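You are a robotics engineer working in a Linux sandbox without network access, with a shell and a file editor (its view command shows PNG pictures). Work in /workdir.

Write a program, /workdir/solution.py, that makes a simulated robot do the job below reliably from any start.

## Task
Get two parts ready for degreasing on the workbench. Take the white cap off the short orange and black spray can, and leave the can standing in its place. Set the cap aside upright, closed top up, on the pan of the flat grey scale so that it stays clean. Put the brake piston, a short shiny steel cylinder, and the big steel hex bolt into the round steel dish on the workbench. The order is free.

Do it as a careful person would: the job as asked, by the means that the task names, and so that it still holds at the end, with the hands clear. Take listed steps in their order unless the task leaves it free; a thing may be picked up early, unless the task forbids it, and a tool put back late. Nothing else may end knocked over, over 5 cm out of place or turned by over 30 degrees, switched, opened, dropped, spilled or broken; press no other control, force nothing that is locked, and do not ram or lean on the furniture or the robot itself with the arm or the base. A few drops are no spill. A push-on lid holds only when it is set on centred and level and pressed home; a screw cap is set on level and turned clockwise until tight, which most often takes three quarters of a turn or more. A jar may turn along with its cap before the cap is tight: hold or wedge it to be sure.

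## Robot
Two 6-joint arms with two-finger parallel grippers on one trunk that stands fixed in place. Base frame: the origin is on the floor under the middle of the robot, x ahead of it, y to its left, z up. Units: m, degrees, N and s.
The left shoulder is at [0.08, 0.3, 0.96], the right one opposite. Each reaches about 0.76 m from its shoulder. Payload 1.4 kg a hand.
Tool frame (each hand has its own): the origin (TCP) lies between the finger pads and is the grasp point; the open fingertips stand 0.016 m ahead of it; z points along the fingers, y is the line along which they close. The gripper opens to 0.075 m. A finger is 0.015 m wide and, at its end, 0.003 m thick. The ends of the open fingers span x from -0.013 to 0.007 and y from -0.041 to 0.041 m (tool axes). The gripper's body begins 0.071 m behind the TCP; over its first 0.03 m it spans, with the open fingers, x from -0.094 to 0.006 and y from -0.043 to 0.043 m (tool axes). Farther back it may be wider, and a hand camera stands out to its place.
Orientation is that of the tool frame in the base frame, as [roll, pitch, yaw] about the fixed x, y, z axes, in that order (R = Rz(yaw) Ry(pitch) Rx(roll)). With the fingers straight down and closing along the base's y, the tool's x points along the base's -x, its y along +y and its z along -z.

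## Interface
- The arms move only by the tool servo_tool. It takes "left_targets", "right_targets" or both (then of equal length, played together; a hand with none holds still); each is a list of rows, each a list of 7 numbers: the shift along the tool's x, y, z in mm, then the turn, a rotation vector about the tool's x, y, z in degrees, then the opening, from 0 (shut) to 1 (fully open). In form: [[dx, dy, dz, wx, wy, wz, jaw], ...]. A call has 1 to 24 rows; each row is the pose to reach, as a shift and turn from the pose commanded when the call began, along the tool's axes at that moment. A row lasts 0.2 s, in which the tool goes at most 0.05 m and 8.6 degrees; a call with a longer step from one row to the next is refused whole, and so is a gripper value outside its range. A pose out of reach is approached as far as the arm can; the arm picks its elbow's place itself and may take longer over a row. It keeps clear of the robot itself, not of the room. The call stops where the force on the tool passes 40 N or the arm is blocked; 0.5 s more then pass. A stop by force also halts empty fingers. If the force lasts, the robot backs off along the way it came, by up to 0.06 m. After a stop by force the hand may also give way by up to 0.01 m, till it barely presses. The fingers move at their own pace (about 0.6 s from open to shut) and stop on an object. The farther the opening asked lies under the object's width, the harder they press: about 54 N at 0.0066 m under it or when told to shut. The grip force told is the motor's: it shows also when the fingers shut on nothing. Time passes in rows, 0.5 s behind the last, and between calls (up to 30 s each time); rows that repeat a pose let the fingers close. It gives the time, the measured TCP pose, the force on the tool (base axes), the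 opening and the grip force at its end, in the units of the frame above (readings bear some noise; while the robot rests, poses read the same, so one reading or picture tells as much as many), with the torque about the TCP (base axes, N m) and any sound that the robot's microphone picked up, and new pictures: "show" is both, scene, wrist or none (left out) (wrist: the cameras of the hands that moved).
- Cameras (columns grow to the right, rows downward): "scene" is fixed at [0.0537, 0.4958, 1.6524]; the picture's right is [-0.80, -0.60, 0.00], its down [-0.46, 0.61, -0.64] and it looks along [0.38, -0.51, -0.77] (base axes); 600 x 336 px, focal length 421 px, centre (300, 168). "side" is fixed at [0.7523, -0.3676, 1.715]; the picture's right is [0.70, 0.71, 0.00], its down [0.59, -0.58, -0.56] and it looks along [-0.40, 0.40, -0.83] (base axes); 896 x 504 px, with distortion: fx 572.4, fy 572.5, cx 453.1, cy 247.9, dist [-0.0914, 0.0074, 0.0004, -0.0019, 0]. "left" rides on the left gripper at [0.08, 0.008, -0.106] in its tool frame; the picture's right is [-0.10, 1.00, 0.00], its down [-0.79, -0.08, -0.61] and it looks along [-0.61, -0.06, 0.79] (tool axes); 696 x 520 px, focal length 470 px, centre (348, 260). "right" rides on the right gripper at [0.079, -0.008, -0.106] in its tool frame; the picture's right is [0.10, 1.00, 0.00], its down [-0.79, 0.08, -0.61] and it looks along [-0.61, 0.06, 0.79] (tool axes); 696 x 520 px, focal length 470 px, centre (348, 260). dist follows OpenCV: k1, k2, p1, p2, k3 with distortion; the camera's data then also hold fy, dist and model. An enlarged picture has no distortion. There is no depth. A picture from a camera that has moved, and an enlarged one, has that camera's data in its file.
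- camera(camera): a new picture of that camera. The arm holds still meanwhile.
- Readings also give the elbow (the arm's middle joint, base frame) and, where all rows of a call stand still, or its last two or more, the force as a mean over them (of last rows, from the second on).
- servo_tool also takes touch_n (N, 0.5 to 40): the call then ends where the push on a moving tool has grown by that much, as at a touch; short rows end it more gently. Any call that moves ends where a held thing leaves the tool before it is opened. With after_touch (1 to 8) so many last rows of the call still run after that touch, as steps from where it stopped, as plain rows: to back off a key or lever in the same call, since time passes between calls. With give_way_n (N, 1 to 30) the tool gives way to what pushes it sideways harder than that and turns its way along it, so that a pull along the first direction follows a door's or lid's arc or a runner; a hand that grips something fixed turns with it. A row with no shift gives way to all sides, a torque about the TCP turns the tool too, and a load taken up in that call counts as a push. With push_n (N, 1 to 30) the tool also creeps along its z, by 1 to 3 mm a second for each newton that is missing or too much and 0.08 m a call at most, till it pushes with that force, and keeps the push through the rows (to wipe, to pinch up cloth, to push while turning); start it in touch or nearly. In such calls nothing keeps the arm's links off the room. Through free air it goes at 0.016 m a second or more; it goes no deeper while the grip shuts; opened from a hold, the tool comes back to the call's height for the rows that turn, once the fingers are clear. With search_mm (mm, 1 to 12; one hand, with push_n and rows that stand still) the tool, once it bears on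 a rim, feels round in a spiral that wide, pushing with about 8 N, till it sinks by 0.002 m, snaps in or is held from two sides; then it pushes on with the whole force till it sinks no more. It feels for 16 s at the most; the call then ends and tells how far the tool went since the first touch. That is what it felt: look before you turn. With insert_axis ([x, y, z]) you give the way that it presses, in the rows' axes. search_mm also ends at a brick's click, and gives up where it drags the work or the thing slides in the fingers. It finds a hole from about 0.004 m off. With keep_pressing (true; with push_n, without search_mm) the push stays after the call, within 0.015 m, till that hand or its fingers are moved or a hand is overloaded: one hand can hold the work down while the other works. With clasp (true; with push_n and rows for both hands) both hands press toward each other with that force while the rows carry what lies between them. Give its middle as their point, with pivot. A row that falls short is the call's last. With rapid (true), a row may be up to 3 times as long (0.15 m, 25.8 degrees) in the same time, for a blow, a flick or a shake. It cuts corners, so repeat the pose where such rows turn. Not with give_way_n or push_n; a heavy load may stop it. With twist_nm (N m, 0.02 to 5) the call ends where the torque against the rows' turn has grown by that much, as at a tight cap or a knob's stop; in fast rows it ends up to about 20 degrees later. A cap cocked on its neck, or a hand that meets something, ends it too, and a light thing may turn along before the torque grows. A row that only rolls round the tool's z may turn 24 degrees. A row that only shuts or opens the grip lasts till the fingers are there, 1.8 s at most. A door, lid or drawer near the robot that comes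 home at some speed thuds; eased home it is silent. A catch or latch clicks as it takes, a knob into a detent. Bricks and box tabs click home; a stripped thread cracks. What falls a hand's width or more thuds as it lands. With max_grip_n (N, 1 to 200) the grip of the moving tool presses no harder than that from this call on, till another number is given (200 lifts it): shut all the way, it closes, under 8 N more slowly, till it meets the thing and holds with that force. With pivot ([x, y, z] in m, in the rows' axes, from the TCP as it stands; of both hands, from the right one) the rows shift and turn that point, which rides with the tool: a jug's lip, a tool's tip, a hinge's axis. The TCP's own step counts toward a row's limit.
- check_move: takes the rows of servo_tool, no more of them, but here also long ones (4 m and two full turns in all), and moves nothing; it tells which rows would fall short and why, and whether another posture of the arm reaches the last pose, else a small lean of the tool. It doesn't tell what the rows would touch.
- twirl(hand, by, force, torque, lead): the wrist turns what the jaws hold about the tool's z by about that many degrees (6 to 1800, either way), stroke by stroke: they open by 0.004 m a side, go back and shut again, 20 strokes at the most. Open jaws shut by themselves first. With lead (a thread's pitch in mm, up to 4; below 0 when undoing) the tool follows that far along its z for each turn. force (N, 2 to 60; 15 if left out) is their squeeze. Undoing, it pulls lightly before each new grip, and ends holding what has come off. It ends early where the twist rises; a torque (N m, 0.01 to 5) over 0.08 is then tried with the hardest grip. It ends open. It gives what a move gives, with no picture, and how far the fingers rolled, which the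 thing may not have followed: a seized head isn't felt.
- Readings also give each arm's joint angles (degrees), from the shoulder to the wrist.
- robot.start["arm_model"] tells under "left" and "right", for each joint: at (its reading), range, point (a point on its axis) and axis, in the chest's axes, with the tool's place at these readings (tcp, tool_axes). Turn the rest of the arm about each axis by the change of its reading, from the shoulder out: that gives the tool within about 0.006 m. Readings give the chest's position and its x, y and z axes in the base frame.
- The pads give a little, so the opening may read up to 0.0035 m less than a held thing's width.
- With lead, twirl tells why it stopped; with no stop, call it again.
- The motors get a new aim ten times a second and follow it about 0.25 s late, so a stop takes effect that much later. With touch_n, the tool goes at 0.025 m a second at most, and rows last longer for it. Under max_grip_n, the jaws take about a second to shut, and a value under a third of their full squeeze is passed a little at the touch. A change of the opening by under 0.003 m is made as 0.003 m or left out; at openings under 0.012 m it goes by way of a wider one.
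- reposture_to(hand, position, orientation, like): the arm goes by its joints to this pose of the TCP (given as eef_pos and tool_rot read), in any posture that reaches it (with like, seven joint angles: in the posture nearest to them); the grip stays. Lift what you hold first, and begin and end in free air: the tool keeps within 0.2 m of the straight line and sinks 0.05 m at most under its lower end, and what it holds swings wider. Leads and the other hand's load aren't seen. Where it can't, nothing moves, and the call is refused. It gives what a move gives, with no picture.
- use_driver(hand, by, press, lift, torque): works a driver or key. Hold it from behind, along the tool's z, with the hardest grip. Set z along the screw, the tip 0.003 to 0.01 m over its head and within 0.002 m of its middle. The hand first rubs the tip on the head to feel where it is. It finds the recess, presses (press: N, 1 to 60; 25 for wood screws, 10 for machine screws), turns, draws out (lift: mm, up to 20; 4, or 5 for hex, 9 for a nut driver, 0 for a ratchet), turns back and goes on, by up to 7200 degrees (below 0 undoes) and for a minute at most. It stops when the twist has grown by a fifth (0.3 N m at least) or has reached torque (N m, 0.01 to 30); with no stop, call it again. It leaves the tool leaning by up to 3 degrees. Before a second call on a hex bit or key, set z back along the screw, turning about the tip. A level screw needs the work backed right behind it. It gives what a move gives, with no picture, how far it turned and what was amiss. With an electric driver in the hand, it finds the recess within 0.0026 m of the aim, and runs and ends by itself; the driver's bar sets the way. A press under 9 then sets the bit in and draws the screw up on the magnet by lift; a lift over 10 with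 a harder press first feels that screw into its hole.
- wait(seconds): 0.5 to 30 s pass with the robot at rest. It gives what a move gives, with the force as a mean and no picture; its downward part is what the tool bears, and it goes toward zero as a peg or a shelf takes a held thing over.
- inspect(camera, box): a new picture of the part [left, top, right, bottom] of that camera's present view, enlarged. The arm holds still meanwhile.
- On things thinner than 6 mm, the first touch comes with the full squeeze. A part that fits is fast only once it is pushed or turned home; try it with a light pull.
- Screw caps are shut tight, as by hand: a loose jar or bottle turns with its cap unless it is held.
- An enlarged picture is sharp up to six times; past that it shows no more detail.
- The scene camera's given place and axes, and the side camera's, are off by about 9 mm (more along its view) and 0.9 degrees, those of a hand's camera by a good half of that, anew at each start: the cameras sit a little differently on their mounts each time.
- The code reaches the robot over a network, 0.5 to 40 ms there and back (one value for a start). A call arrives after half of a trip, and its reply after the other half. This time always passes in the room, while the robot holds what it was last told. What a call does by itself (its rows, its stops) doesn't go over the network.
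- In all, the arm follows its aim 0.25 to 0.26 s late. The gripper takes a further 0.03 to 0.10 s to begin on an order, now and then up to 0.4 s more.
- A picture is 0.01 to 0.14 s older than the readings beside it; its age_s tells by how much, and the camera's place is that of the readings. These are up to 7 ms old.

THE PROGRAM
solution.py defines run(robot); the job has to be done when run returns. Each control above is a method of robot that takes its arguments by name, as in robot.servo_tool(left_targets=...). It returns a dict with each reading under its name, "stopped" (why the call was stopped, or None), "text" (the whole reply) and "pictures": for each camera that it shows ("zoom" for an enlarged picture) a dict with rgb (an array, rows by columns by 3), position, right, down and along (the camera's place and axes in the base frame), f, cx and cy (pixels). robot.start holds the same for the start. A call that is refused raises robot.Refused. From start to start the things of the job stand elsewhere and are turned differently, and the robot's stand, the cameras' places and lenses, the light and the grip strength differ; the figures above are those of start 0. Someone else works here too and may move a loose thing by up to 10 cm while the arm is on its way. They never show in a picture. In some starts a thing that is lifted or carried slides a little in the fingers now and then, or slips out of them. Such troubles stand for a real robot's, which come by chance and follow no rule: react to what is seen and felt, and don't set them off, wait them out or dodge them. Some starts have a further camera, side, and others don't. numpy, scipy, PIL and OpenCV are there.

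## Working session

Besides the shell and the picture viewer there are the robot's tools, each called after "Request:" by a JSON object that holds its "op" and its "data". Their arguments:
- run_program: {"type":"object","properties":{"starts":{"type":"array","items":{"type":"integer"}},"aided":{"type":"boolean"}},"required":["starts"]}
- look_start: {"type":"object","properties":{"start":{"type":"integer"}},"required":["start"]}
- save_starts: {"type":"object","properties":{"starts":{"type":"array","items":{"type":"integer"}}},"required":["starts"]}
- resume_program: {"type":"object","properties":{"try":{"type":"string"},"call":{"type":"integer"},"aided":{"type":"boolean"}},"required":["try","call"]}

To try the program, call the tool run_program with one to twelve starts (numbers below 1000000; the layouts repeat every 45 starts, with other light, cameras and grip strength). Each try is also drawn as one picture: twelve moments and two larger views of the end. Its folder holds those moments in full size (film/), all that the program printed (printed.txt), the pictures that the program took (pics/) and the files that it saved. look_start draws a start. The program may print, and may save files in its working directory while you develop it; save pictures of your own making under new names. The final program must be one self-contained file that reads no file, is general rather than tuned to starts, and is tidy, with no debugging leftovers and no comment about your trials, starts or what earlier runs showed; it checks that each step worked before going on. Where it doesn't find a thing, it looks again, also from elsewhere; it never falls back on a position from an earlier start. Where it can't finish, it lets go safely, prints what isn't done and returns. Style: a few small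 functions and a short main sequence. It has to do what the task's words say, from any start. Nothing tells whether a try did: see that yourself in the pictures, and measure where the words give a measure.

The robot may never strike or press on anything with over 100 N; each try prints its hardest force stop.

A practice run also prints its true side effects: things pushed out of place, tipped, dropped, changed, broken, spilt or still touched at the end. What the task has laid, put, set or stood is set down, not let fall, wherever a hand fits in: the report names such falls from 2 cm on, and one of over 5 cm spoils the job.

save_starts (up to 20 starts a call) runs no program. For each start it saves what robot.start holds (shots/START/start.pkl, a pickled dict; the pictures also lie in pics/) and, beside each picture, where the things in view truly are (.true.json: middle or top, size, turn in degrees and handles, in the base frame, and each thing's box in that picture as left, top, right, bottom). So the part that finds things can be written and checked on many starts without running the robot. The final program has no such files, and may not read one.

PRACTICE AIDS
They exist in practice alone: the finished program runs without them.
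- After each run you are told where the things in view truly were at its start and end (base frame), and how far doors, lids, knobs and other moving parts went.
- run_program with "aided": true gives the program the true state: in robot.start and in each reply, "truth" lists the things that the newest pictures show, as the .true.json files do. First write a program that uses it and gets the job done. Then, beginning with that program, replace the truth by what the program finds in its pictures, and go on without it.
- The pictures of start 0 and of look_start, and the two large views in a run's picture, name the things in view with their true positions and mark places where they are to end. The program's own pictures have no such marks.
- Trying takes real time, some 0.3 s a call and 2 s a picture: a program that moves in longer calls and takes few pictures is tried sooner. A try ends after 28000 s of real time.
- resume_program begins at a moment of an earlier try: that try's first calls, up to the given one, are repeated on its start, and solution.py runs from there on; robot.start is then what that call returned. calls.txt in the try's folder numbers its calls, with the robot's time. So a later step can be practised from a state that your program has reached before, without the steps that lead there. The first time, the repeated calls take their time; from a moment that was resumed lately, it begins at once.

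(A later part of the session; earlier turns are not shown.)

```bash
cd /workdir/dev; cat src/d_arm.py
```

```text
# ---------------------------------------------------------------- arms

def chains(*rows):
    """Balls (x, y, z, radius) from rows of (first ball, last ball, count) in millimetres."""
    return np.concatenate([np.linspace(*row) for row in rows]) / 1000


FINGER = chains(([1, 2, 10, 6], [-5, 12, -52, 14], 6), ([-10, 4, -1, 8], [-50, 11, -46, 14], 5),
                ([-28, 12, -55, 14], [-83, 11, -60, 13], 4))
PALM = chains(*(([-8, y, -74, 15], [-80, y, -74, 15], 4) for y in (-28, 0, 28)),
              ([-46, 0, -100, 33], [-44, 0, -170, 31], 3), ([-5, 0, -120, 7], [60, 0, -120, 7], 6))
WRIST = chains(([0, 0, 0, 45], [-60, 0, 74, 45], 3))
LOWER_ARM = chains(([-20, 0, 0, 60], [-20, 0, 210, 50], 5))
NO_LOAD = np.zeros((0, 4))


def step_sizes(origin, poses):
    """Shift (mm) and turn (degrees) from origin to each pose, in the origin's axes."""
    relative = np.linalg.inv(origin) @ poses
    return np.c_[relative[:, :3, 3] * 1000, Rotation.from_matrix(relative[:, :3, :3]).as_rotvec(degrees=True)]


class Arm:
    """One arm, moved in true poses: its readings are corrected by the calibration."""

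    def __init__(self, robot, readings, name, side):
        self.robot, self.readings, self.name, self.side = robot, readings, name, side
        self.base = np.array([0.06, 0.3 * side, 0.96])
        self.opening, self.load = FULL_OPENING, NO_LOAD
        self.grasp = None               # the hand's height above the load's foot, and its tilt
        self.error = np.zeros(15)       # joint offsets, base shift, tool twist
        self.mount = np.linalg.inv(self.reading()) @ camera_pose(robot.start["pictures"][name])

    def width(self):
        return self.readings[f"{self.name}_grip_width"]

    def reading(self):
        spin = Rotation.from_euler("xyz", self.readings[f"{self.name}_tool_rot"], degrees=True)
        return frame(self.readings[f"{self.name}_eef_pos"], spin)

    def true(self, readings, error=None):
        error = self.error if error is None else error
        return links(self.base + error[6:9], joints(self.base, readings)[0] + error[:6])[2] @ twist(error[9:])

    def pose(self):
        return self.true(self.reading())

    def joints(self, poses):
        """Joint readings at true poses, and the reach that is left to spare."""
        q, spare = joints(self.base + self.error[6:9], poses @ np.linalg.inv(twist(self.error[9:])))
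        return q - self.error[:6], spare

    def slack(self, poses):
        """How far the poses lie within the arm's reach and its joints' ranges, as a length."""
        q, spare = self.joints(poses)
        return np.minimum(spare, 0.1 * np.minimum(q - JOINT_LOW, JOINT_HIGH - q).min(-1))

    def bearing(self, point):
        return np.degrees(np.arctan2(point[..., 1] - self.base[1], point[..., 0] - self.base[0]))

    def polar(self, radius, bearing, z, heading, tilt):
        """Tool pose about the shoulder; the angles count toward the robot's middle."""
        angle = np.radians(-self.side * bearing)
        point = np.r_[self.base[:2] + radius * np.array([np.cos(angle), np.sin(angle)]), z]
        return aim(point, -self.side * heading, tilt)

    def balls(self, poses=None, opening=None):
        """The balls that make up the arm and its load, the fingers first."""
        poses = self.pose() if poses is None else poses
        half = np.multiply.outer(self.width() if opening is None else opening, [0, 0.5, 0, 0])[..., None, :]
        elbow, wrist, _ = links(self.base, joints(self.base, poses)[0])
        rest = np.r_[self.load, PALM, [[0.086, 0.008 * self.side, -0.117, 0.015]]]
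        parts = ((poses, FINGER + half), (poses, (FINGER + half) * [1, -1, 1, 1]), (poses, rest),
                 (wrist, WRIST), (elbow, LOWER_ARM))
        centres = np.concatenate([place(pose, part[..., :3]) for pose, part in parts], -2)
        radii = np.r_[FINGER, FINGER, rest, WRIST, LOWER_ARM][:, 3:]
        return np.concatenate([centres, np.broadcast_to(radii, centres[..., :1].shape)], -1)

    def swing(self, start, goal, count):
        """Poses from start to goal, with all the joints turning evenly."""
        part = np.linspace(0, 1, count + 1)[1:, None]
        q = self.joints(start)[0][..., None, :] * (1 - part) + self.joints(goal)[0][..., None, :] * part
        return self.true(links(self.base, q)[2])

    def way(self, start, goal, count=300):
        """Poses from start to goal: straight if they are near, else by the joints."""
        step = step_sizes(start, goal[None])[0]
        if np.linalg.norm(step[:3]) > 90 or np.linalg.norm(step[3:]) > 20:
            return self.swing(start, goal, count)
        parts = np.linspace(0, 1, count + 1)[1:, None] * step
        poses = shift(*parts[:, :3].T / 1000)
        poses[:, :3, :3] = Rotation.from_rotvec(parts[:, 3:], degrees=True).as_matrix()
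        return start @ poses

    def move(self, *goals, pace=1.0, **options):
        """Go smoothly through the goals; returns why the arm was stopped, if it was."""
        stops = [self.pose(), *goals]
        path = np.concatenate([stops[:1], *(self.way(a, b) for a, b in zip(stops, stops[1:]))])
        path = links(self.base, self.joints(path)[0])[2]
        steps = step_sizes(path[:-1], path[1:])
        length = np.cumsum(np.maximum(np.linalg.norm(steps[:, :3], axis=1) / 38,
                                      np.linalg.norm(steps[:, 3:], axis=1) / 6.5)) / pace
        ease = (1 - np.cos(np.linspace(0, np.pi, int(length[-1] * 1.4) + 2)[1:-1])) / 2
        path = np.r_[[self.reading()], path[1:][np.r_[np.searchsorted(length, ease * length[-1]), -1]]]
        for first in range(0, len(path) - 1, 24):
            stopped = self.send(step_sizes(path[first], path[first + 1:first + 25]), **options)
            if stopped:
                return stopped

    def send(self, steps, **options):
        rows = [[*map(float, step), float(np.clip(self.opening / FULL_OPENING, 0, 1))] for step in steps]
        self.readings.update(self.robot.servo_tool(**{f"{self.name}_targets": rows}, **options))
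        return self.readings["stopped"]

    def reach(self, *goals, pace=1.0, within=0.02):
        """Go through the goals, then creep up to the last one; `within` may differ along the tool's axes."""
        for _ in range(7):
            stopped = self.move(*goals, pace=pace)
            if stopped:
                raise Trouble(f"the {self.name} hand was stopped: {stopped}")
            goals = goals[-1:]
            if np.all(abs(np.linalg.solve(self.pose(), goals[0])[:3, 3]) < within):
                break

    def lower(self, pose):
        """Sink to the pose, or until something bears the hand; the soft joints keep that push light."""
        for _ in range(3):
            if self.pose()[2, 3] > pose[2, 3] + 0.001:
                self.move(raised(pose, -0.002), pace=0.25)

    def holds(self):
        return self.opening == 0 and self.width() > 0.004

    def grip(self, opening, **options):
        self.opening = opening
        self.send(np.zeros((2, 6)), **options)
        return self.width()

    def shot(self):
        return self.robot.camera(camera=self.name)["pictures"][self.name], self.reading(), self.width()

    def view(self, picture, reading, width):
        pose = self.true(reading)
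        return View(picture, pose @ self.mount).hide_balls(self.balls(pose, width))


class Eyes:
    """The scene camera, and the calibration of both hands against it."""

    def __init__(self, robot, arms):
        self.robot, self.arms = robot, arms
        self.plain = robot.start["pictures"]["scene"]
        self.size = np.array(self.plain["rgb"].shape[1::-1])
        self.given, self.error = camera_pose(self.plain), np.zeros(6)
        self.reference, self.pattern, self.samples = None, None, {arm: [] for arm in arms}

    def view(self, picture):
        view = View(picture, self.given @ twist(self.error))
        return view.hide_balls(np.concatenate([arm.balls() for arm in self.arms]))

    def part(self, corner):
        box = [int(value) for value in (*corner, *(corner + self.size // 3))]
        return self.robot.inspect(camera="scene", box=box)["pictures"]["zoom"]

    def close_up(self, point):
        centre = View(self.plain, self.given @ twist(self.error)).project(point)
        return self.view(self.part(np.clip(centre - self.size // 6, 0, self.size - self.size // 3).astype(int)))

    def whole(self):
        """The scene camera's whole picture, put together from enlarged parts."""
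        whole = {key: self.plain[key] * 3 for key in ("f", "cx", "cy")}
        whole["rgb"] = np.zeros((*self.size[::-1] * 3, 3), np.uint8)
        for corner in grid(range(3), range(3)) * (self.size // 3):
            part, (left, top), (width, height) = self.part(corner), corner * 3, self.size // 3 * 3
            warp = np.array([[1, 0, -left], [0, 1, -top], [0, 0, 1]]) @ lens_of(whole) @ np.linalg.inv(lens_of(part))
            whole["rgb"][top:top + height, left:left + width] = cv2.warpPerspective(
                part["rgb"], warp, (int(width), int(height)), borderMode=cv2.BORDER_REPLICATE)
        if self.reference is None:
            self.reference = View(whole, self.given)
            self.pattern = self.reference.grain()
        return whole

    def register(self, arm, shot):
        """Refine the calibration by a hand's picture, if enough of its grain is recognised."""
        fresh = not self.samples[arm]
        for nudge in np.radians(np.r_[[[0, 0, 0]], np.eye(3), -np.eye(3)] * 4)[:7 if fresh else 1]:
            view = arm.view(*shot)
            view.pose = view.pose @ twist(np.r_[0, 0, 0, nudge])
            here, there = match_grain(view, self.pattern, 60 if fresh else 35)
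            if len(here) >= (30 if fresh else 18):
                some = np.linspace(0, len(here) - 1, min(len(here), 50)).astype(int)
                self.samples[arm].append((shot[1], view.rays(here[some]), self.reference.rays(there[some])))
                return self.adjust()

    def adjust(self):
        """Fit the errors of the scene camera and both arms to all the matched grain."""
        arm_spread = [0.01, 0.01, 0.015, 0.05, 0.04, 0.03] + [0.012] * 3 + [0.002] * 3 + [0.01, 0.01, 0.04]
        spread = np.r_[[0.006] * 3, [0.009] * 3, arm_spread, arm_spread]

        def misfit(scaled):
            scene, *errors = np.split(scaled * spread, [6, 21])
            gaps, scene = [scaled], self.given @ twist(scene)
            for arm, error in zip(self.arms, errors):
                readings = np.reshape([sample[0] for sample in self.samples[arm]], (-1, 4, 4))
                for pose, (_, here, there) in zip(arm.true(readings, error) @ arm.mount, self.samples[arm]):
                    points = on_bench(pose, here)
                    scatter = 0.001 + np.sum((points - pose[:3, 3]) ** 2, 1, keepdims=True) / (pose[2, 3] - BENCH) / 150
                    gaps.append(((points - on_bench(scene, there))[:, :2] / scatter).ravel())
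            return np.concatenate(gaps)

        now = np.concatenate([self.error, *(arm.error for arm in self.arms)]) / spread
        fit = least_squares(misfit, now, max_nfev=8)
        self.error, self.arms[0].error, self.arms[1].error = np.split(fit.x * spread, [6, 21])
```

```bash
cd /workdir/dev; cat src/f_job.py
```

```text
# ---------------------------------------------------------------- picking up and setting down

HOLDERS = {"piston": "dish", "bolt": "dish", "cap": "scale"}
FLOORS = {"dish": DISH_FLOOR, "scale": PAN_HEIGHT}
LOADS = {"piston": chains(([0, 0, 15, 19], [0, 0, 15, 19], 1)), "bolt": chains(([-26, 0, 8, 9], [26, 0, 8, 9], 5)),
         "cap": np.c_[arc(0.024, 0.02, 8, 360)[:, :3], np.full(8, 0.014)]}
RESTING = (-80, 80), (-0.04, 0.04), (-0.04, 0.04)


def grip_for(name, spot, heading, tilt, spare):
    """Pose for gripping the thing, its width in that grip, the opening before it, and how well the grip suits.

    `spare` runs from 0 for a tight opening to 1 for an ample one. A bolt is taken by its shank,
    which turns into line as the fingers shut, or else by its ends.
    """
    if name == "bolt":
        skew = abs((heading - np.degrees(spot[3]) + 90) % 180 - 90)
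        by_ends = skew > 72
        along = np.multiply.outer(np.where(by_ends, 0, 0.004), [np.cos(spot[3]), np.sin(spot[3]), 0])
        pose = aim(spot[:3] + along + [0, 0, 0.008], heading, tilt) @ shift(0, 0, -0.01)
        width, more = np.where(by_ends, 0.06, 0.01), 0.026 + spare * (0.004 + skew / 1500)
        suits = np.where(by_ends, 0.35 - (90 - skew) / 30, 1.05 - skew / 55)
    else:
        height, width = (0.021, 0.034) if name == "piston" else (0.031, 0.066)
        pose, more, suits = aim(spot[:3] + [0, 0, height], heading, tilt), 0.014 + 0.016 * spare, np.ones_like(tilt)
    return pose, width * np.ones_like(tilt), opening_for(width, more), suits


def opening_for(width, more=0.014):
    return np.minimum(width + more, FULL_OPENING)


def rest_pose(arm, floor, height, tilt, swing, x, y):
    """Pose that rests a load, held at that height above its foot, x and y from a point on a floor."""
    return aim(floor + np.stack(np.broadcast_arrays(x, y, height), -1), arm.bearing(floor) + swing, tilt)


def floor_for(shop, name):
    return shop.spot(HOLDERS[name])[:3] + [0, 0, FLOORS[HOLDERS[name]]]


def rest_margins(shop, name, width, *values):
    """The cap goes to the middle of the pan; the piston leaves the middle of the dish to the bolt."""
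    arm, floor, opening = shop.arm_for(name), floor_for(shop, name), opening_for(width)
    pose = rest_pose(arm, floor, *values)
    poses, off = np.array([pose, raised(pose, 0.02), raised(pose, 0.045)]), apart(pose[..., :3, 3], floor)
    room, slack = shop.margins(arm, poses, opening, name, *["dish"] * (name != "cap"))
    if name == "cap":
        return [2 * room, slack, 1 - off / 0.08]
    wall = drum_gaps(arm.balls(poses, opening), DISH_WALL + np.r_[floor[:2], BENCH, BENCH, 0, 0]).min((0, -1))
    return [1.5 * room + 0.3, wall / 0.013 + 0.3, slack,
            np.minimum(off / 0.03, (0.044 - off) / 0.01) if name == "piston" else (0.04 - off) / 0.02]


def pick_margins(shop, name, heading, tilt, spare, moved=np.eye(4)):
    pose, _, opening, suits = grip_for(name, shop.spot(name), heading, tilt, spare)
    way_in = [moved @ raised(pose, 0.03 * part, 0.045 * part) for part in (0, 0.5, 1)]
    return [suits, 1 - tilt / 200, 0.4 + 0.6 * spare, *shop.margins(shop.arm_for(name), way_in, opening, name)]


def plan_pick(shop, name):
    """A grip (heading, tilt, spare) from which the thing can be set where it belongs, and its least margin."""
    arm, spot = shop.arm_for(name), shop.spot(name)

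    def margins(heading, tilt, spare, *where):
        pose, width, *_ = grip_for(name, spot, heading, tilt, spare)
        resting = rest_margins(shop, name, width, pose[..., 2, 3] - spot[2], tilt, *where)
        return pick_margins(shop, name, heading, tilt, spare) + resting

    values, least = plan(margins, arm.bearing(spot) + np.array([-100, 100]), (0, 56), (0, 1), *RESTING, count=5000)
    return values[:3], least


def plan_drag(shop, name):
    """Poses of the shut fingers that drag the thing to where it can be gripped, and their least margin."""
    arm, spot = shop.arm_for(name), shop.spot(name)
    behind, ahead = 0.012 if name == "bolt" else SHAPES[name].bulk[0, 4] + 0.008, arm.bearing(spot) + np.array([-80, 80])

    def along(direction, length):
        return shift(length * np.cos(np.radians(direction)), length * np.sin(np.radians(direction)), 0)

    def poses(direction, length, *hand):
        on = along(direction, behind) @ aim(spot[:3] + [0, 0, 0.009], *hand) @ shift(0, 0, -0.016)
        return raised(on, 0.025, 0.045), on, along(direction, -length - 0.005) @ on

    def margins(direction, length, heading, tilt, roll, *grip):
        return [1 - tilt / 160, *shop.margins(arm, poses(direction, length, heading, tilt, roll), 0.0, name),
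                *pick_margins(shop, name, *grip, along(direction, -length))]

    values, least = plan(margins, ahead, (0.03, 0.08), ahead, (20, 75), (-100, 100), ahead, (10, 54), (0, 1), count=6000)
    return poses(*values[:5]), least


def drag(shop, name, above, on, end):
    arm, spot = shop.arm_for(name), shop.spots[name]
    arm.grip(0.0)
    shop.travel(arm, above)
    if apart(shop.look(name, arm), spot) < 0.008:
        arm.reach(raised(on, 0.018), pace=0.5, within=0.004)
        arm.lower(on)
        arm.move(end @ np.linalg.inv(on) @ arm.pose(), pace=0.2)
        arm.reach(raised(arm.pose(), 0.04, 0.04), pace=0.5)
        shop.spots[name] = spot + np.r_[end[:3, 3] - on[:3, 3], 0]
        shop.look(name, arm)


def approach(shop, name):
    """Bring the open fingers over the thing, wherever it is by then; returns the pose for gripping it."""
    arm = shop.arm_for(name)
    for _ in range(6):
        shop.glance()
        before, (grip, least) = shop.spot(name), plan_pick(shop, name)
        if least < 0.15:
            poses, better = plan_drag(shop, name)
            if better > max(least + 0.1, 0):
                drag(shop, name, *poses)
                continue
        if least < -0.15:
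            break
        pose, _, opening, _ = grip_for(name, before, *grip)
        arm.grip(opening)
        shop.travel(arm, raised(pose, 0.03, 0.045))
        now = shop.look(name, arm)
        if apart(now, before) < 0.01 and np.cos(now[3] - before[3]) > 0.97:
            return grip_for(name, now, *grip)[0]
    raise Trouble(f"the {name} cannot be gripped where it lies")


def take(shop, name, pose):
    """Note that the thing now rides in the hand, which gripped it in this pose."""
    arm, floor = shop.arm_for(name), shop.spots.pop(name)[2]
    heading = np.arctan2(pose[1, 1], pose[0, 1]) + np.pi / 2 * (arm.width() < 0.04)
    foot = shift(*place(pose, np.array([[0, 0, 0.01 * (name == "bolt")]]))[0, :2], floor) @ turn(2, heading)
    arm.load = np.c_[place(np.linalg.solve(pose, foot), LOADS[name][:, :3]), LOADS[name][:, 3]]
    arm.grasp = pose[2, 3] - floor, np.degrees(np.arccos(-pose[2, 2]))


def pick_up(shop, name):
    arm, pose = shop.arm_for(name), approach(shop, name)
    arm.reach(raised(pose, 0.012, 0.008), pace=0.5, within=(0.005, 0.002, 0.005))
    arm.lower(raised(pose, -0.003) if name == "bolt" else raised(pose, 0.002))
    arm.grip(0.0, max_grip_n=45 if name == "cap" else 200)
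    if not arm.holds():
        raise Trouble(f"the fingers shut beside the {name}")
    take(shop, name, arm.pose())
    arm.reach(raised(arm.pose(), 0.045, 0.01), pace=0.5, within=0.012)


def set_down(arm, pose):
    """Lower the load to the pose, let go of it and lift the hand clear."""
    arm.lower(pose)
    if not arm.holds():
        raise Trouble("the load has left the fingers")
    arm.load = NO_LOAD
    arm.grip(opening_for(arm.width()))
    arm.reach(raised(arm.pose(), 0.06), pace=0.3, within=0.012)


def deliver(shop, name):
    """Carry the load to its holder, wherever that is by then, and set it down there."""
    arm, holder = shop.arm_for(name), HOLDERS[name]
    shop.glance()
    for _ in range(4):
        floor = floor_for(shop, name)
        where, least = plan(lambda *where: rest_margins(shop, name, arm.width(), *arm.grasp, *where), *RESTING)
        if least < -0.3:
            break
        shop.travel(arm, raised(rest_pose(arm, floor, *arm.grasp, *where), 0.045))
        if apart(shop.look(holder, arm), floor) < 0.01:
            floor = floor_for(shop, name)
            pose = rest_pose(arm, floor, *arm.grasp, *where)
            arm.reach(raised(pose, 0.015), pace=0.5, within=0.004)
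            if apart(shop.look(holder), floor) < 0.015:
                set_down(arm, pose)
                shop.spots[name] = np.r_[pose[:2, 3], floor[2], np.arctan2(pose[1, 1], pose[0, 1]) - np.pi / 2]
                return
            arm.reach(raised(pose, 0.045), pace=0.5)
    raise Trouble(f"the {holder} is out of reach")


def put_away(shop, arm):
    """Set the load down on a free patch of the bench, among the things that stand on it."""
    corners = np.array([spot[:2] for name, spot in shop.spots.items() if name not in HOLDERS])
    floor, grasp = np.r_[corners.min(0), BENCH], (arm.grasp[0], min(arm.grasp[1], 54))

    def margins(*where):
        pose = rest_pose(arm, floor, *grasp, *where)
        return shop.margins(arm, [pose, raised(pose, 0.045)], opening_for(arm.width()), "bench")

    where, _ = plan(margins, (-90, 90), (0, 0.08), (0, np.ptp(corners[:, 1])))
    pose = rest_pose(arm, floor, *grasp, *where)
    shop.travel(arm, raised(pose, 0.045))
    set_down(arm, pose)


# ---------------------------------------------------------------- the cap

def round_can(can, heading, tilt, height=CAP_SEAT + 0.032):
    """Pose for gripping the can, or the cap on it, from the side."""
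    return aim(can[:3] + np.multiply.outer(height, [0, 0, 1]), heading, tilt) @ shift(0, 0, -0.005)


def backed(pose, part, rise=0.0):
    """A pose on the way out from a grip round the can: back, up, and with the fingers dipping."""
    return raised(pose, rise * part, 0.07 * part) @ turn(1, 5 * rise * part)


def spun(pose, angle):
    """The pose turned about the vertical through it."""
    centre = shift(*np.moveaxis(pose[..., :3, 3], -1, 0))
    return centre @ turn(2, np.radians(angle)) @ np.linalg.inv(centre) @ pose


def inward(can, length):
    """Shift of the can toward the robot's middle."""
    return shift(*np.moveaxis(np.multiply.outer(-length, can[:2] / np.hypot(*can[:2])), -1, 0), 0)


def plan_pull(shop):
    """Grips on the can and the cap, the rise of the way to the first, and how far the can is drawn in between."""
    left, right, can = shop.left, shop.right, shop.spot("can")
    column, foot = [(*can[:2], BENCH, BENCH + 0.24, -1, 0.033)], np.r_[can[:3], 0.034]

    def margins(heading, tilt, height, cap_heading, cap_tilt, rise, draw):
        hold, pull = round_can(can, heading, tilt, height), round_can(can, cap_heading, cap_tilt)
        holding, drawn = right.balls(hold, 0.066), inward(can, draw)
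        between = ball_gaps(left.balls(np.array([pull, spun(pull, 6)]), FULL_OPENING), holding).min((0, -1))
        palm = drum_gaps(holding[..., 2 * len(FINGER):, :], column).min(-1)
        free = drum_gaps(foot + drawn[..., 3] * [1, 1, 0, 0], shop.drums(set(SHAPES) - {"can", "cap"}))
        holds = [drawn @ hold, *(backed(hold, part, rise) for part in (0, 0.15, 0.3, 0.5, 0.75, 1))]
        pulls = drawn @ np.array([pull, backed(pull, 1), raised(pull, 0.06)])
        return [between / 0.012 + 0.2, palm / 0.01 + 0.2, free / 0.01 + 0.5, 1 - draw / 0.12,
                *shop.margins(right, holds, FULL_OPENING, "can", "cap"),
                *shop.margins(left, pulls, FULL_OPENING, "can", "cap")]

    values, least = plan(margins, right.bearing(can) + np.array([-10, 65]), (70, 92), (0.07, 0.102),
                         left.bearing(can) + np.array([-65, -15]), (50, 66), (0.01, 0.07), (0, 0.08), count=4000)
    if least < 0:
        raise Trouble("the hands cannot both get at the can")
    return values[:3], values[3:5], values[5], inward(can, values[6])


def close_in(shop, arm, grip, rise=0.0):
    """Bring the open fingers round the can in steps, each after a look with that hand."""
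    can = shop.spots["can"]
    shop.travel(arm, backed(round_can(can, *grip), 1, rise))
    for part in (0.65, 0.3, 0.0, 0.0):
        score, can = CAPPED_CAN.refine([arm.view(*arm.shot())], can, reach=0.012, rise=0.008)
        if score < 0.3:
            raise Trouble("the can has been moved")
        arm.reach(backed(round_can(can, *grip), part, rise), pace=0.3, within=(0.003, 0.001, 0.003))


def back_out(arm, rise=0.0):
    """Open the fingers and draw them off the can, in short steps while they are close to it."""
    start = arm.pose()
    arm.grip(FULL_OPENING)
    for part in (0.1, 0.2, 0.3, 0.45, 1):
        arm.move(backed(start, part, rise), pace=0.25)


def work_off(shop):
    """Draw the gripped cap up while turning it to and fro, until it comes away from the can."""
    left, right = shop.arms
    gripped, gap = left.pose(), left.pose()[2, 3] - right.pose()[2, 3]
    for angle in (12, -12) * 4:
        left.move(spun(raised(left.pose(), 0.025), angle), pace=0.25)
        if not left.holds():
            break
        if left.pose()[2, 3] - right.pose()[2, 3] > gap + 0.022:
            take(shop, "cap", gripped)
            return left.reach(raised(gripped, 0.06, 0.04), pace=0.3, within=0.012)
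    raise Trouble("the cap does not come off")


def uncap(shop):
    """Hold the can with the right hand while the left takes its cap to the scale; leave the can in its place."""
    left, right = shop.arms
    shop.glance()
    hold, pull, rise, drawn = plan_pull(shop)
    can, held = shop.spots["can"], None
    right.grip(FULL_OPENING)
    try:
        close_in(shop, right, hold, rise)
        if right.grip(0.0, max_grip_n=200) < 0.06:
            raise Trouble("the fingers shut beside the can")
        held, shop.spots["can"] = right.pose(), np.r_[place(drawn, can[None, :3])[0], 0]
        right.reach(drawn @ held, pace=0.25, within=0.004)
        close_in(shop, left, pull)
        left.grip(0.0, max_grip_n=45)
        work_off(shop)
        deliver(shop, "cap")
    finally:
        if not len(left.load) and apart(left.pose()[:3, 3], shop.spots["can"]) < 0.05:
            back_out(left)
        if held is not None:
            right.reach(held, pace=0.25, within=0.004)
            right.lower(raised(held, 0.001))
        shop.spots["can"] = can
        back_out(right, rise)


# ---------------------------------------------------------------- the job

def undone(shop):
    return [name for name, holder in HOLDERS.items() if not shop.stands_at(name, FLOORS[holder])]


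def fetch(shop, name):
    for arm in shop.arms:
        if arm is not shop.arm_for(name) or name == "cap":
            shop.park(arm)
    if shop.stands_at(name, CAP_SEAT):
        uncap(shop)
    else:
        pick_up(shop, name)
        deliver(shop, name)


def withdraw(shop):
    """After a trouble: set down whatever is still held, and open the hands clear of the things."""
    for arm in shop.arms:
        if len(arm.load) and arm.holds():
            put_away(shop, arm)
        arm.load = NO_LOAD
        if arm.pose()[2, 3] < BENCH + 0.08:
            arm.move(raised(arm.pose(), 0.05), pace=0.5)
        arm.grip(FULL_OPENING)


def run(robot):
    shop, tries = Workshop(robot), dict.fromkeys(HOLDERS, 0)
    for arm in shop.arms:
        arm.move(raised(arm.pose(), 0.05))
        arm.move(aim(arm.pose()[:3, 3] + [0, 0, 0.04], 0, 15), arm.polar(*PARK))
    for _ in range(6):
        try:
            withdraw(shop)
            shop.survey()
            for name in sorted(undone(shop), key=lambda name: tries[name] // 2):
                tries[name] += 1
                fetch(shop, name)
            break
        except (Trouble, robot.Refused) as trouble:
            print(str(trouble)[-50:])
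    shop.survey()
```

```bash
cd /workdir/dev; cat src/z_dev.py src/y_snap.py; cat ed.py n.sh show.py; cat t_dish2.py; ls ../runs
```

```text
# ---- development only
import pickle, time, builtins, traceback
LOG=[]; NOTES=[]; TRUE={}
TN={'lid':'cap','brake piston':'piston','M10 hex bolt':'bolt','steel parts dish':'dish','scale pan':'scale','brake cleaner can':'tall can','small capped brake cleaner can':'can'}
def fmt(x):
    if isinstance(x,(np.ndarray,np.floating,float)): return str(np.round(np.float64(x),4).tolist())
    if isinstance(x,(tuple,list)): return '('+' '.join(fmt(y) for y in x)+')'
    if isinstance(x,Arm): return x.name
    if isinstance(x,(Workshop,Shape)) or callable(x): return ''
    return str(x)
def note(*a): NOTES.append(' '.join(fmt(x) for x in a))
def truths(r):
    for t in r.get('truth') or []:
        if t['name'] in TN:
            n=TN[t['name']]; c=np.array(t.get('centre') or t['top']); 
            if n not in TRUE or np.linalg.norm(TRUE[n][0]-c)>.002 or abs(TRUE[n][1]-t.get('tilt',0))>2: note('      TRUE',n,c,'yaw',t['yaw'],'tilt',t.get('tilt')); TRUE[n]=c,t.get('tilt',0),t['yaw']
class Rec:
    def __init__(s,robot): s.r=robot; s.start=robot.start; s.Refused=robot.Refused; truths(s.start)
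    def __getattr__(s,name):
        def f(**kw):
            r=getattr(s.r,name)(**kw); LOG.append(((name,kw),r))
            if name=='servo_tool':
                h='left' if 'left_targets' in kw else 'right'
                extra=[l for l in r['text'].split('\n') if not any(k in l for k in('eef_pos','tool_rot','_force','mean force','torque:','grip_width','joint angles','elbow','chest','time_s','joints allow','stopped'))]
                note('   #%d'%len(LOG),r['time_s'],h[0],len(kw[h+'_targets']),'r',str(np.round(kw[h+'_targets'][-1],1).tolist()).replace(' ',''),{k:v for k,v in kw.items() if 'targets' not in k} or '','->',r[h+'_eef_pos'],'F',r[h+'_force'],'w',r[h+'_grip_width'],(r['stopped'] or '')[:110],extra or '')
            truths(r); return r
        return f
def traced(owner,name,show=lambda a,r:r,enter=False):
    get=(lambda:owner[name]) if isinstance(owner,dict) else (lambda:getattr(owner,name))
    if isinstance(owner,dict) and name not in owner or not isinstance(owner,dict) and not hasattr(owner,name): return
    old=get()
    def new(*a,**k):
        t=time.process_time()
        if enter and name in('fetch','deliver','work_off','back_out','survey','set_down') and SH: snap(name)
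        if enter: note('>>',name,*[x for x in a if not isinstance(x,np.ndarray) or x.size<8])
        try: r=old(*a,**k)
        except Trouble as e:
            if not getattr(e,'told',0): note('!! TROUBLE in',name,e); e.told=1
            raise
        if not enter:
            out=show(a,r)
            if out is not NotImplemented: note(name,out,'[%d %.1fs]'%(len(LOG),time.process_time()-t))
        return r
    owner.__setitem__(name,new) if isinstance(owner,dict) else setattr(owner,name,new)
SH=[]; SN={}; VIEWS=[]
def snap(name):
    import copy
    sh=SH[0]; e=sh.eyes
    SN[len(LOG)]=copy.deepcopy(dict(spots=sh.spots,arms=[{k:v for k,v in a.__dict__.items() if k not in('robot','readings')} for a in sh.arms],eye=e.error,samples=[e.samples[a] for a in sh.arms]))
_wi=Workshop.__init__
def wi(s,r): SH.append(s); _wi(s,r)
Workshop.__init__=wi
_se=Shape.search
def se(s,views,places):
    if s is SHAPES['can'] and len(views)>3: VIEWS.append((len(LOG),dict(SH[0].spots),dict(TRUE),[(cv2.imencode('.jpg',v.rgb,[1,97])[1],v.lens,v.pose,cv2.imencode('.png',v.free)[1]) for v in views]))
    return _se(s,views,places)
Shape.search=se
def sname(s): return [k for k,v in SHAPES.items() if v is s][0] if s in SHAPES.values() else '?'
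def caller(n=3):
    import sys; return sys._getframe(n).f_code.co_name
traced(Shape,'search',lambda a,r:(sname(a[0]),len(a[1]),r))
traced(Shape,'refine',lambda a,r:NotImplemented if caller()=='search' else (sname(a[0]),r,'moved',(r[1]-a[2])*1000//.1/10,'sight',a[0].sight(a[1],r[1])))
traced(globals(),'plan',lambda a,r:(caller(),r[0],np.round(a[0](*r[0]),2)))
traced(globals(),'minimise',lambda a,r:(caller(),r) if caller()=='travel' else NotImplemented)
traced(Eyes,'adjust',lambda a,r:NotImplemented)
traced(Workshop,'tour',lambda a,r:(a[1].name,len(a[0].eyes.samples[a[1]]),np.degrees(a[1].error[:6]).round(1)))
for n in('fetch','deliver','put_away','drag','set_down','close_in','work_off','back_out'): traced(globals(),n,enter=True)
for n in('survey','travel'): traced(Workshop,n,enter=True)
_run=run
def run(robot):
    t=time.process_time()
    try: _run(Rec(robot))
    except Exception: note(traceback.format_exc()); raise
    finally:
        note('cpu',time.process_time()-t,'calls',len(LOG))
        for (n,k),r in LOG:
            for p in r.get('pictures',{}).values(): p['rgb']=cv2.imencode('.jpg',p['rgb'],[1,97])[1]
        e=SH[0].eyes; pickle.dump((SN,(e.reference.rgb,e.reference.lens,e.reference.pose),robot.start),open('snaps.pkl','wb')); pickle.dump(VIEWS,open('views.pkl','wb'))
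        pickle.dump((robot.start,LOG),open('log.pkl','wb')); open('notes.txt','w').write('\n'.join(NOTES)+'\n')


def restore(robot,run,call):
    import pickle
    SN,(rgb,lens,pose),start=pickle.load(open(f'/workdir/runs/{run}/snaps.pkl','rb')); st=SN[call]; now=robot.start; robot.start=start
    shop=Workshop(robot); shop.left.readings.update(now); shop.spots=st['spots']; e=shop.eyes
    for a,d,s in zip(shop.arms,st['arms'],st['samples']): a.__dict__.update(d); e.samples[a]=s
    e.reference=View({'rgb':rgb,'f':lens[0,0],'cx':lens[0,2]+.5,'cy':lens[1,2]+.5},pose); e.pattern=e.reference.grain(); e.error=st['eye']
    return shop
def sub(p,a,b,new):
    p='/workdir/dev/src/'+p; s=open(p).read(); i=s.index(a); j=s.index(b,i) if b else len(s); open(p,'w').write(s[:i]+new+s[j:])
def rep(p,a,b):
    p='/workdir/dev/src/'+p; s=open(p).read(); assert a in s,a; open(p,'w').write(s.replace(a,b))
#!/bin/bash
# n.sh run from to
sed -n "$2,$3p" /workdir/runs/$1/notes.txt | grep -v "^>> travel" | sed 's/stopped in row/STOP row/; s/the force on the tool changed by as much.*/touch/; s/; the commanded pose.*//; s/, /,/g' | cut -c1-${4:-190}
from common import *
import sys
run=sys.argv[1]; idx=[int(a) for a in sys.argv[2].split(',')]; f=float(sys.argv[3]) if len(sys.argv)>3 else .6
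s,P=pics(run); ims=[]
for i,k,p,r in P:
    if i in idx: im=small(p['rgb'],f).copy(); cv2.putText(im,f'{i} {k}',(3,14),0,.5,(255,255,0)); ims.append(im)
sheet(ims,min(len(ims),int(1700/(696*f))),'a.png')
from t_dish import *
for f in sorted(glob.glob(sys.argv[1]+'/views.pkl'))[int(sys.argv[2])::2]:
    V=pickle.load(open(f,'rb')); seen=set(); row=f.split('/')[-2]
    for _,spots,T,rec in V:
        if 'dish' not in T: continue
        key=tuple(n in T and np.hypot(*(T[n][0]-T['dish'][0])[:2])<.06 for n in('piston','bolt'))
        if key in seen: continue
        seen.add(key); vs=views(rec); d=SHAPES['dish'].search(vs,places_round(T['dish'][0],.03))[1]; row+=' |'
        for n,k in zip(('piston','bolt'),key):
            sh=bare(SHAPES[n]); sh.least=.33; t=time.process_time(); sc,sp=sh.search(vs,places_round(d,.046,BENCH+DISH_FLOOR)); row+=f' {n[0]}{"+" if k else "-"}{sc:.2f}'
            if k: row+='(%.0f)'%(1000*np.hypot(*(sp[:2]-d[:2]-T[n][0][:2]+T['dish'][0][:2])))
    print(row,'%.0fs'%(time.process_time()-t),flush=True)
003_start0
004_start0
004_start1
004_start3
004_start6
006_start21
006_start6
007_start10
007_start13
007_start14
007_start17
007_start18
007_start2
007_start20
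007_start23
007_start29
007_start5
007_start7
007_start8
008_start2
009_start2
010_start2
011_start2
012_start0
012_start2
013_start0
014_start0
014_start1
015_start1
015_start2
015_start3
015_start4
015_start5
015_start6
015_start7
015_start8
016_start1
017_start1
018_start1
019_start1
020_start1
021_start1
022_start1
023_start1
023_start2
023_start3
023_start7
024_start7
025_start7
026_start10
026_start11
026_start12
026_start17
026_start20
026_start23
026_start28
026_start29
027_start17
028_start29
```

```bash
cd /workdir/runs; grep -H "^search (can" */notes.txt | awk '{print $1,$2,$3,$4}' | sed 's/notes.txt:search//' | awk '{printf "%s %s %s; ", $1,$3,$4} END{print ""}' | fold -w 200; echo; grep -H "^search (scale" */notes.txt | awk '{print $1,$2,$3,$4}' | sed 's/notes.txt:search//' | awk '{printf "%s %s %s; ", $1,$3,$4} END{print ""}' | fold -w 200;  echo; grep -H "^search (tall" */notes.txt | sed 's/notes.txt:search//' | awk '{printf "%s %s %s; ", $1,$4,$5} END{print ""}' | fold -w 200
```

```text
013_start0/ 3 (0.692; 014_start0/ 11 (0.7148; 014_start0/ 11 (0.7434; 014_start1/ 11 (0.6113; 014_start1/ 11 (0.6365; 015_start1/ 11 (0.6209; 015_start1/ 11 (0.643; 015_start1/ 11 (0.141; 015_start1/ 
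11 (0.1373; 015_start1/ 11 (0.1631; 015_start2/ 11 (0.6931; 015_start2/ 11 (0.6806; 015_start3/ 11 (0.6063; 015_start3/ 11 (0.5968; 015_start3/ 11 (0.5767; 015_start3/ 11 (0.6355; 015_start4/ 11 (0.67
04; 015_start4/ 11 (0.6635; 015_start4/ 11 (0.7198; 015_start4/ 11 (0.6805; 015_start5/ 11 (0.6885; 015_start5/ 11 (0.6882; 015_start6/ 11 (0.6418; 015_start6/ 11 (0.6614; 015_start7/ 11 (0.6903; 015_
start7/ 11 (0.696; 015_start7/ 11 (0.7232; 015_start7/ 11 (0.7096; 015_start7/ 11 (0.7404; 015_start8/ 11 (0.6825; 015_start8/ 11 (0.6792; 015_start8/ 11 (0.6945; 015_start8/ 11 (0.6458; 023_start1/ 1
1 (0.6219; 023_start1/ 11 (0.6273; 023_start1/ 11 (0.6331; 023_start2/ 11 (0.6772; 023_start2/ 11 (0.679; 023_start3/ 11 (0.5986; 023_start3/ 11 (0.6212; 023_start7/ 11 (0.6999; 023_start7/ 11 (0.6837
; 023_start7/ 11 (0.7354; 026_start10/ 11 (0.7719; 026_start10/ 11 (0.7603; 026_start10/ 11 (0.7667; 026_start11/ 11 (0.7809; 026_start11/ 11 (0.7957; 026_start17/ 11 (0.6315; 026_start17/ 11 (0.6611;
 026_start17/ 11 (0.6436; 026_start17/ 11 (0.6851; 026_start17/ 11 (0.6798; 026_start17/ 11 (0.6849; 026_start17/ 11 (0.6909; 026_start20/ 11 (0.7062; 026_start20/ 11 (0.7276; 026_start20/ 11 (0.7225;
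 026_start20/ 11 (0.7213; 026_start20/ 11 (0.709; 026_start20/ 11 (0.7231; 026_start20/ 11 (0.7265; 026_start23/ 11 (0.6964; 026_start23/ 11 (0.7154; 026_start23/ 11 (0.7399; 026_start23/ 11 (0.7436; 
026_start23/ 11 (0.7158; 026_start23/ 11 (0.7344; 026_start23/ 11 (0.7403; 026_start28/ 11 (0.6321; 026_start28/ 11 (0.6754; 026_start28/ 11 (0.656; 026_start29/ 11 (0.6831; 026_start29/ 11 (0.643; 02
6_start29/ 11 (0.6597; 026_start29/ 11 (0.7147; 

013_start0/ 3 (0.7815; 014_start0/ 11 (0.789; 014_start0/ 11 (0.7142; 014_start1/ 11 (0.8165; 014_start1/ 11 (0.7999; 015_start1/ 11 (0.7807; 015_start1/ 11 (0.7426; 015_start1/ 11 (0.527; 015_start1/
 11 (0.5143; 015_start1/ 11 (0.5166; 015_start2/ 11 (0.7649; 015_start2/ 11 (0.7779; 015_start3/ 11 (0.7663; 015_start3/ 11 (0.7435; 015_start3/ 11 (0.7762; 015_start3/ 11 (0.7481; 015_start4/ 11 (0.7
08; 015_start4/ 11 (0.7311; 015_start4/ 11 (0.6446; 015_start4/ 11 (0.6408; 015_start5/ 11 (0.716; 015_start5/ 11 (0.6249; 015_start6/ 11 (0.6776; 015_start6/ 11 (0.6572; 015_start7/ 11 (0.7104; 015_s
tart7/ 11 (0.7125; 015_start7/ 11 (0.642; 015_start7/ 11 (0.6419; 015_start7/ 11 (0.6338; 015_start8/ 11 (0.724; 015_start8/ 11 (0.6946; 015_start8/ 11 (0.6833; 015_start8/ 11 (0.6526; 023_start1/ 11 
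(0.7813; 023_start1/ 11 (0.7836; 023_start1/ 11 (0.7247; 023_start2/ 11 (0.8138; 023_start2/ 11 (0.7326; 023_start3/ 11 (0.7561; 023_start3/ 11 (0.6783; 023_start7/ 11 (0.7037; 023_start7/ 11 (0.7239;
 023_start7/ 11 (0.5987; 026_start10/ 11 (0.6942; 026_start10/ 11 (0.7093; 026_start10/ 11 (0.6094; 026_start11/ 11 (0.6731; 026_start11/ 11 (0.5782; 026_start17/ 11 (0.4671; 026_start17/ 11 (0.4555; 
026_start17/ 11 (0.4275; 026_start17/ 11 (0.4403; 026_start17/ 11 (0.4261; 026_start17/ 11 (0.4413; 026_start17/ 11 (0.4406; 026_start20/ 11 (0.6877; 026_start20/ 11 (0.6976; 026_start20/ 11 (0.744; 0
26_start20/ 11 (0.7108; 026_start20/ 11 (0.6226; 026_start20/ 11 (0.6622; 026_start20/ 11 (0.6363; 026_start23/ 11 (0.615; 026_start23/ 11 (0.6481; 026_start23/ 11 (0.6582; 026_start23/ 11 (0.6361; 02
6_start23/ 11 (0.6456; 026_start23/ 11 (0.6413; 026_start23/ 11 (0.6413; 026_start28/ 11 (0.8221; 026_start28/ 11 (0.8118; 026_start28/ 11 (0.7094; 026_start29/ 11 (0.6211; 026_start29/ 11 (0.6459; 02
6_start29/ 11 (0.671; 026_start29/ 11 (0.648; 

013_start0/ 3 (0.6608; 014_start0/ 11 (0.6026; 014_start0/ 11 (0.6124; 014_start1/ 11 (0.7249; 014_start1/ 11 (0.664; 015_start1/ 11 (0.7494; 015_start1/ 11 (0.7217; 015_start1/ 11 (0.5711; 015_start1
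/ 11 (0.5428; 015_start1/ 11 (0.5658; 015_start2/ 11 (0.4247; 015_start2/ 11 (0.4166; 015_start3/ 11 (0.5066; 015_start3/ 11 (0.4656; 015_start3/ 11 (0.4662; 015_start3/ 11 (0.471; 015_start4/ 11 (0.7
003; 015_start4/ 11 (0.6171; 015_start4/ 11 (0.6522; 015_start4/ 11 (0.6357; 015_start5/ 11 (0.2951; 015_start5/ 11 (0.3535; 015_start6/ 11 (0.4526; 015_start6/ 11 (0.5002; 015_start7/ 11 (0.6195; 015
_start7/ 11 (0.5872; 015_start7/ 11 (0.5766; 015_start7/ 11 (0.5794; 015_start7/ 11 (0.5828; 015_start8/ 11 (0.603; 015_start8/ 11 (0.6489; 015_start8/ 11 (0.625; 015_start8/ 11 (0.6441; 023_start1/ 1
1 (0.7176; 023_start1/ 11 (0.7213; 023_start1/ 11 (0.7295; 023_start2/ 11 (0.4152; 023_start2/ 11 (0.4127; 023_start3/ 11 (0.5278; 023_start3/ 11 (0.467; 023_start7/ 11 (0.6205; 023_start7/ 11 (0.6141
; 023_start7/ 11 (0.5803; 026_start10/ 11 (0.6192; 026_start10/ 11 (0.6245; 026_start10/ 11 (0.6304; 026_start11/ 11 (0.6671; 026_start11/ 11 (0.6617; 026_start17/ 11 (0.4742; 026_start17/ 11 (0.4652;
 026_start17/ 11 (0.4454; 026_start17/ 11 (0.4209; 026_start17/ 11 (0.4363; 026_start17/ 11 (0.4359; 026_start17/ 11 (0.4305; 026_start20/ 11 (0.6035; 026_start20/ 11 (0.6236; 026_start20/ 11 (0.6215;
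 026_start20/ 11 (0.6164; 026_start20/ 11 (0.5508; 026_start20/ 11 (0.5509; 026_start20/ 11 (0.559; 026_start23/ 11 (0.6241; 026_start23/ 11 (0.6192; 026_start23/ 11 (0.5775; 026_start23/ 11 (0.6012; 
026_start23/ 11 (0.6165; 026_start23/ 11 (0.5861; 026_start23/ 11 (0.6154; 026_start28/ 11 (0.4545; 026_start28/ 11 (0.479; 026_start28/ 11 (0.4215; 026_start29/ 11 (0.705; 026_start29/ 11 (0.6301; 02
6_start29/ 11 (0.6307; 026_start29/ 11 (0.6209; 
```

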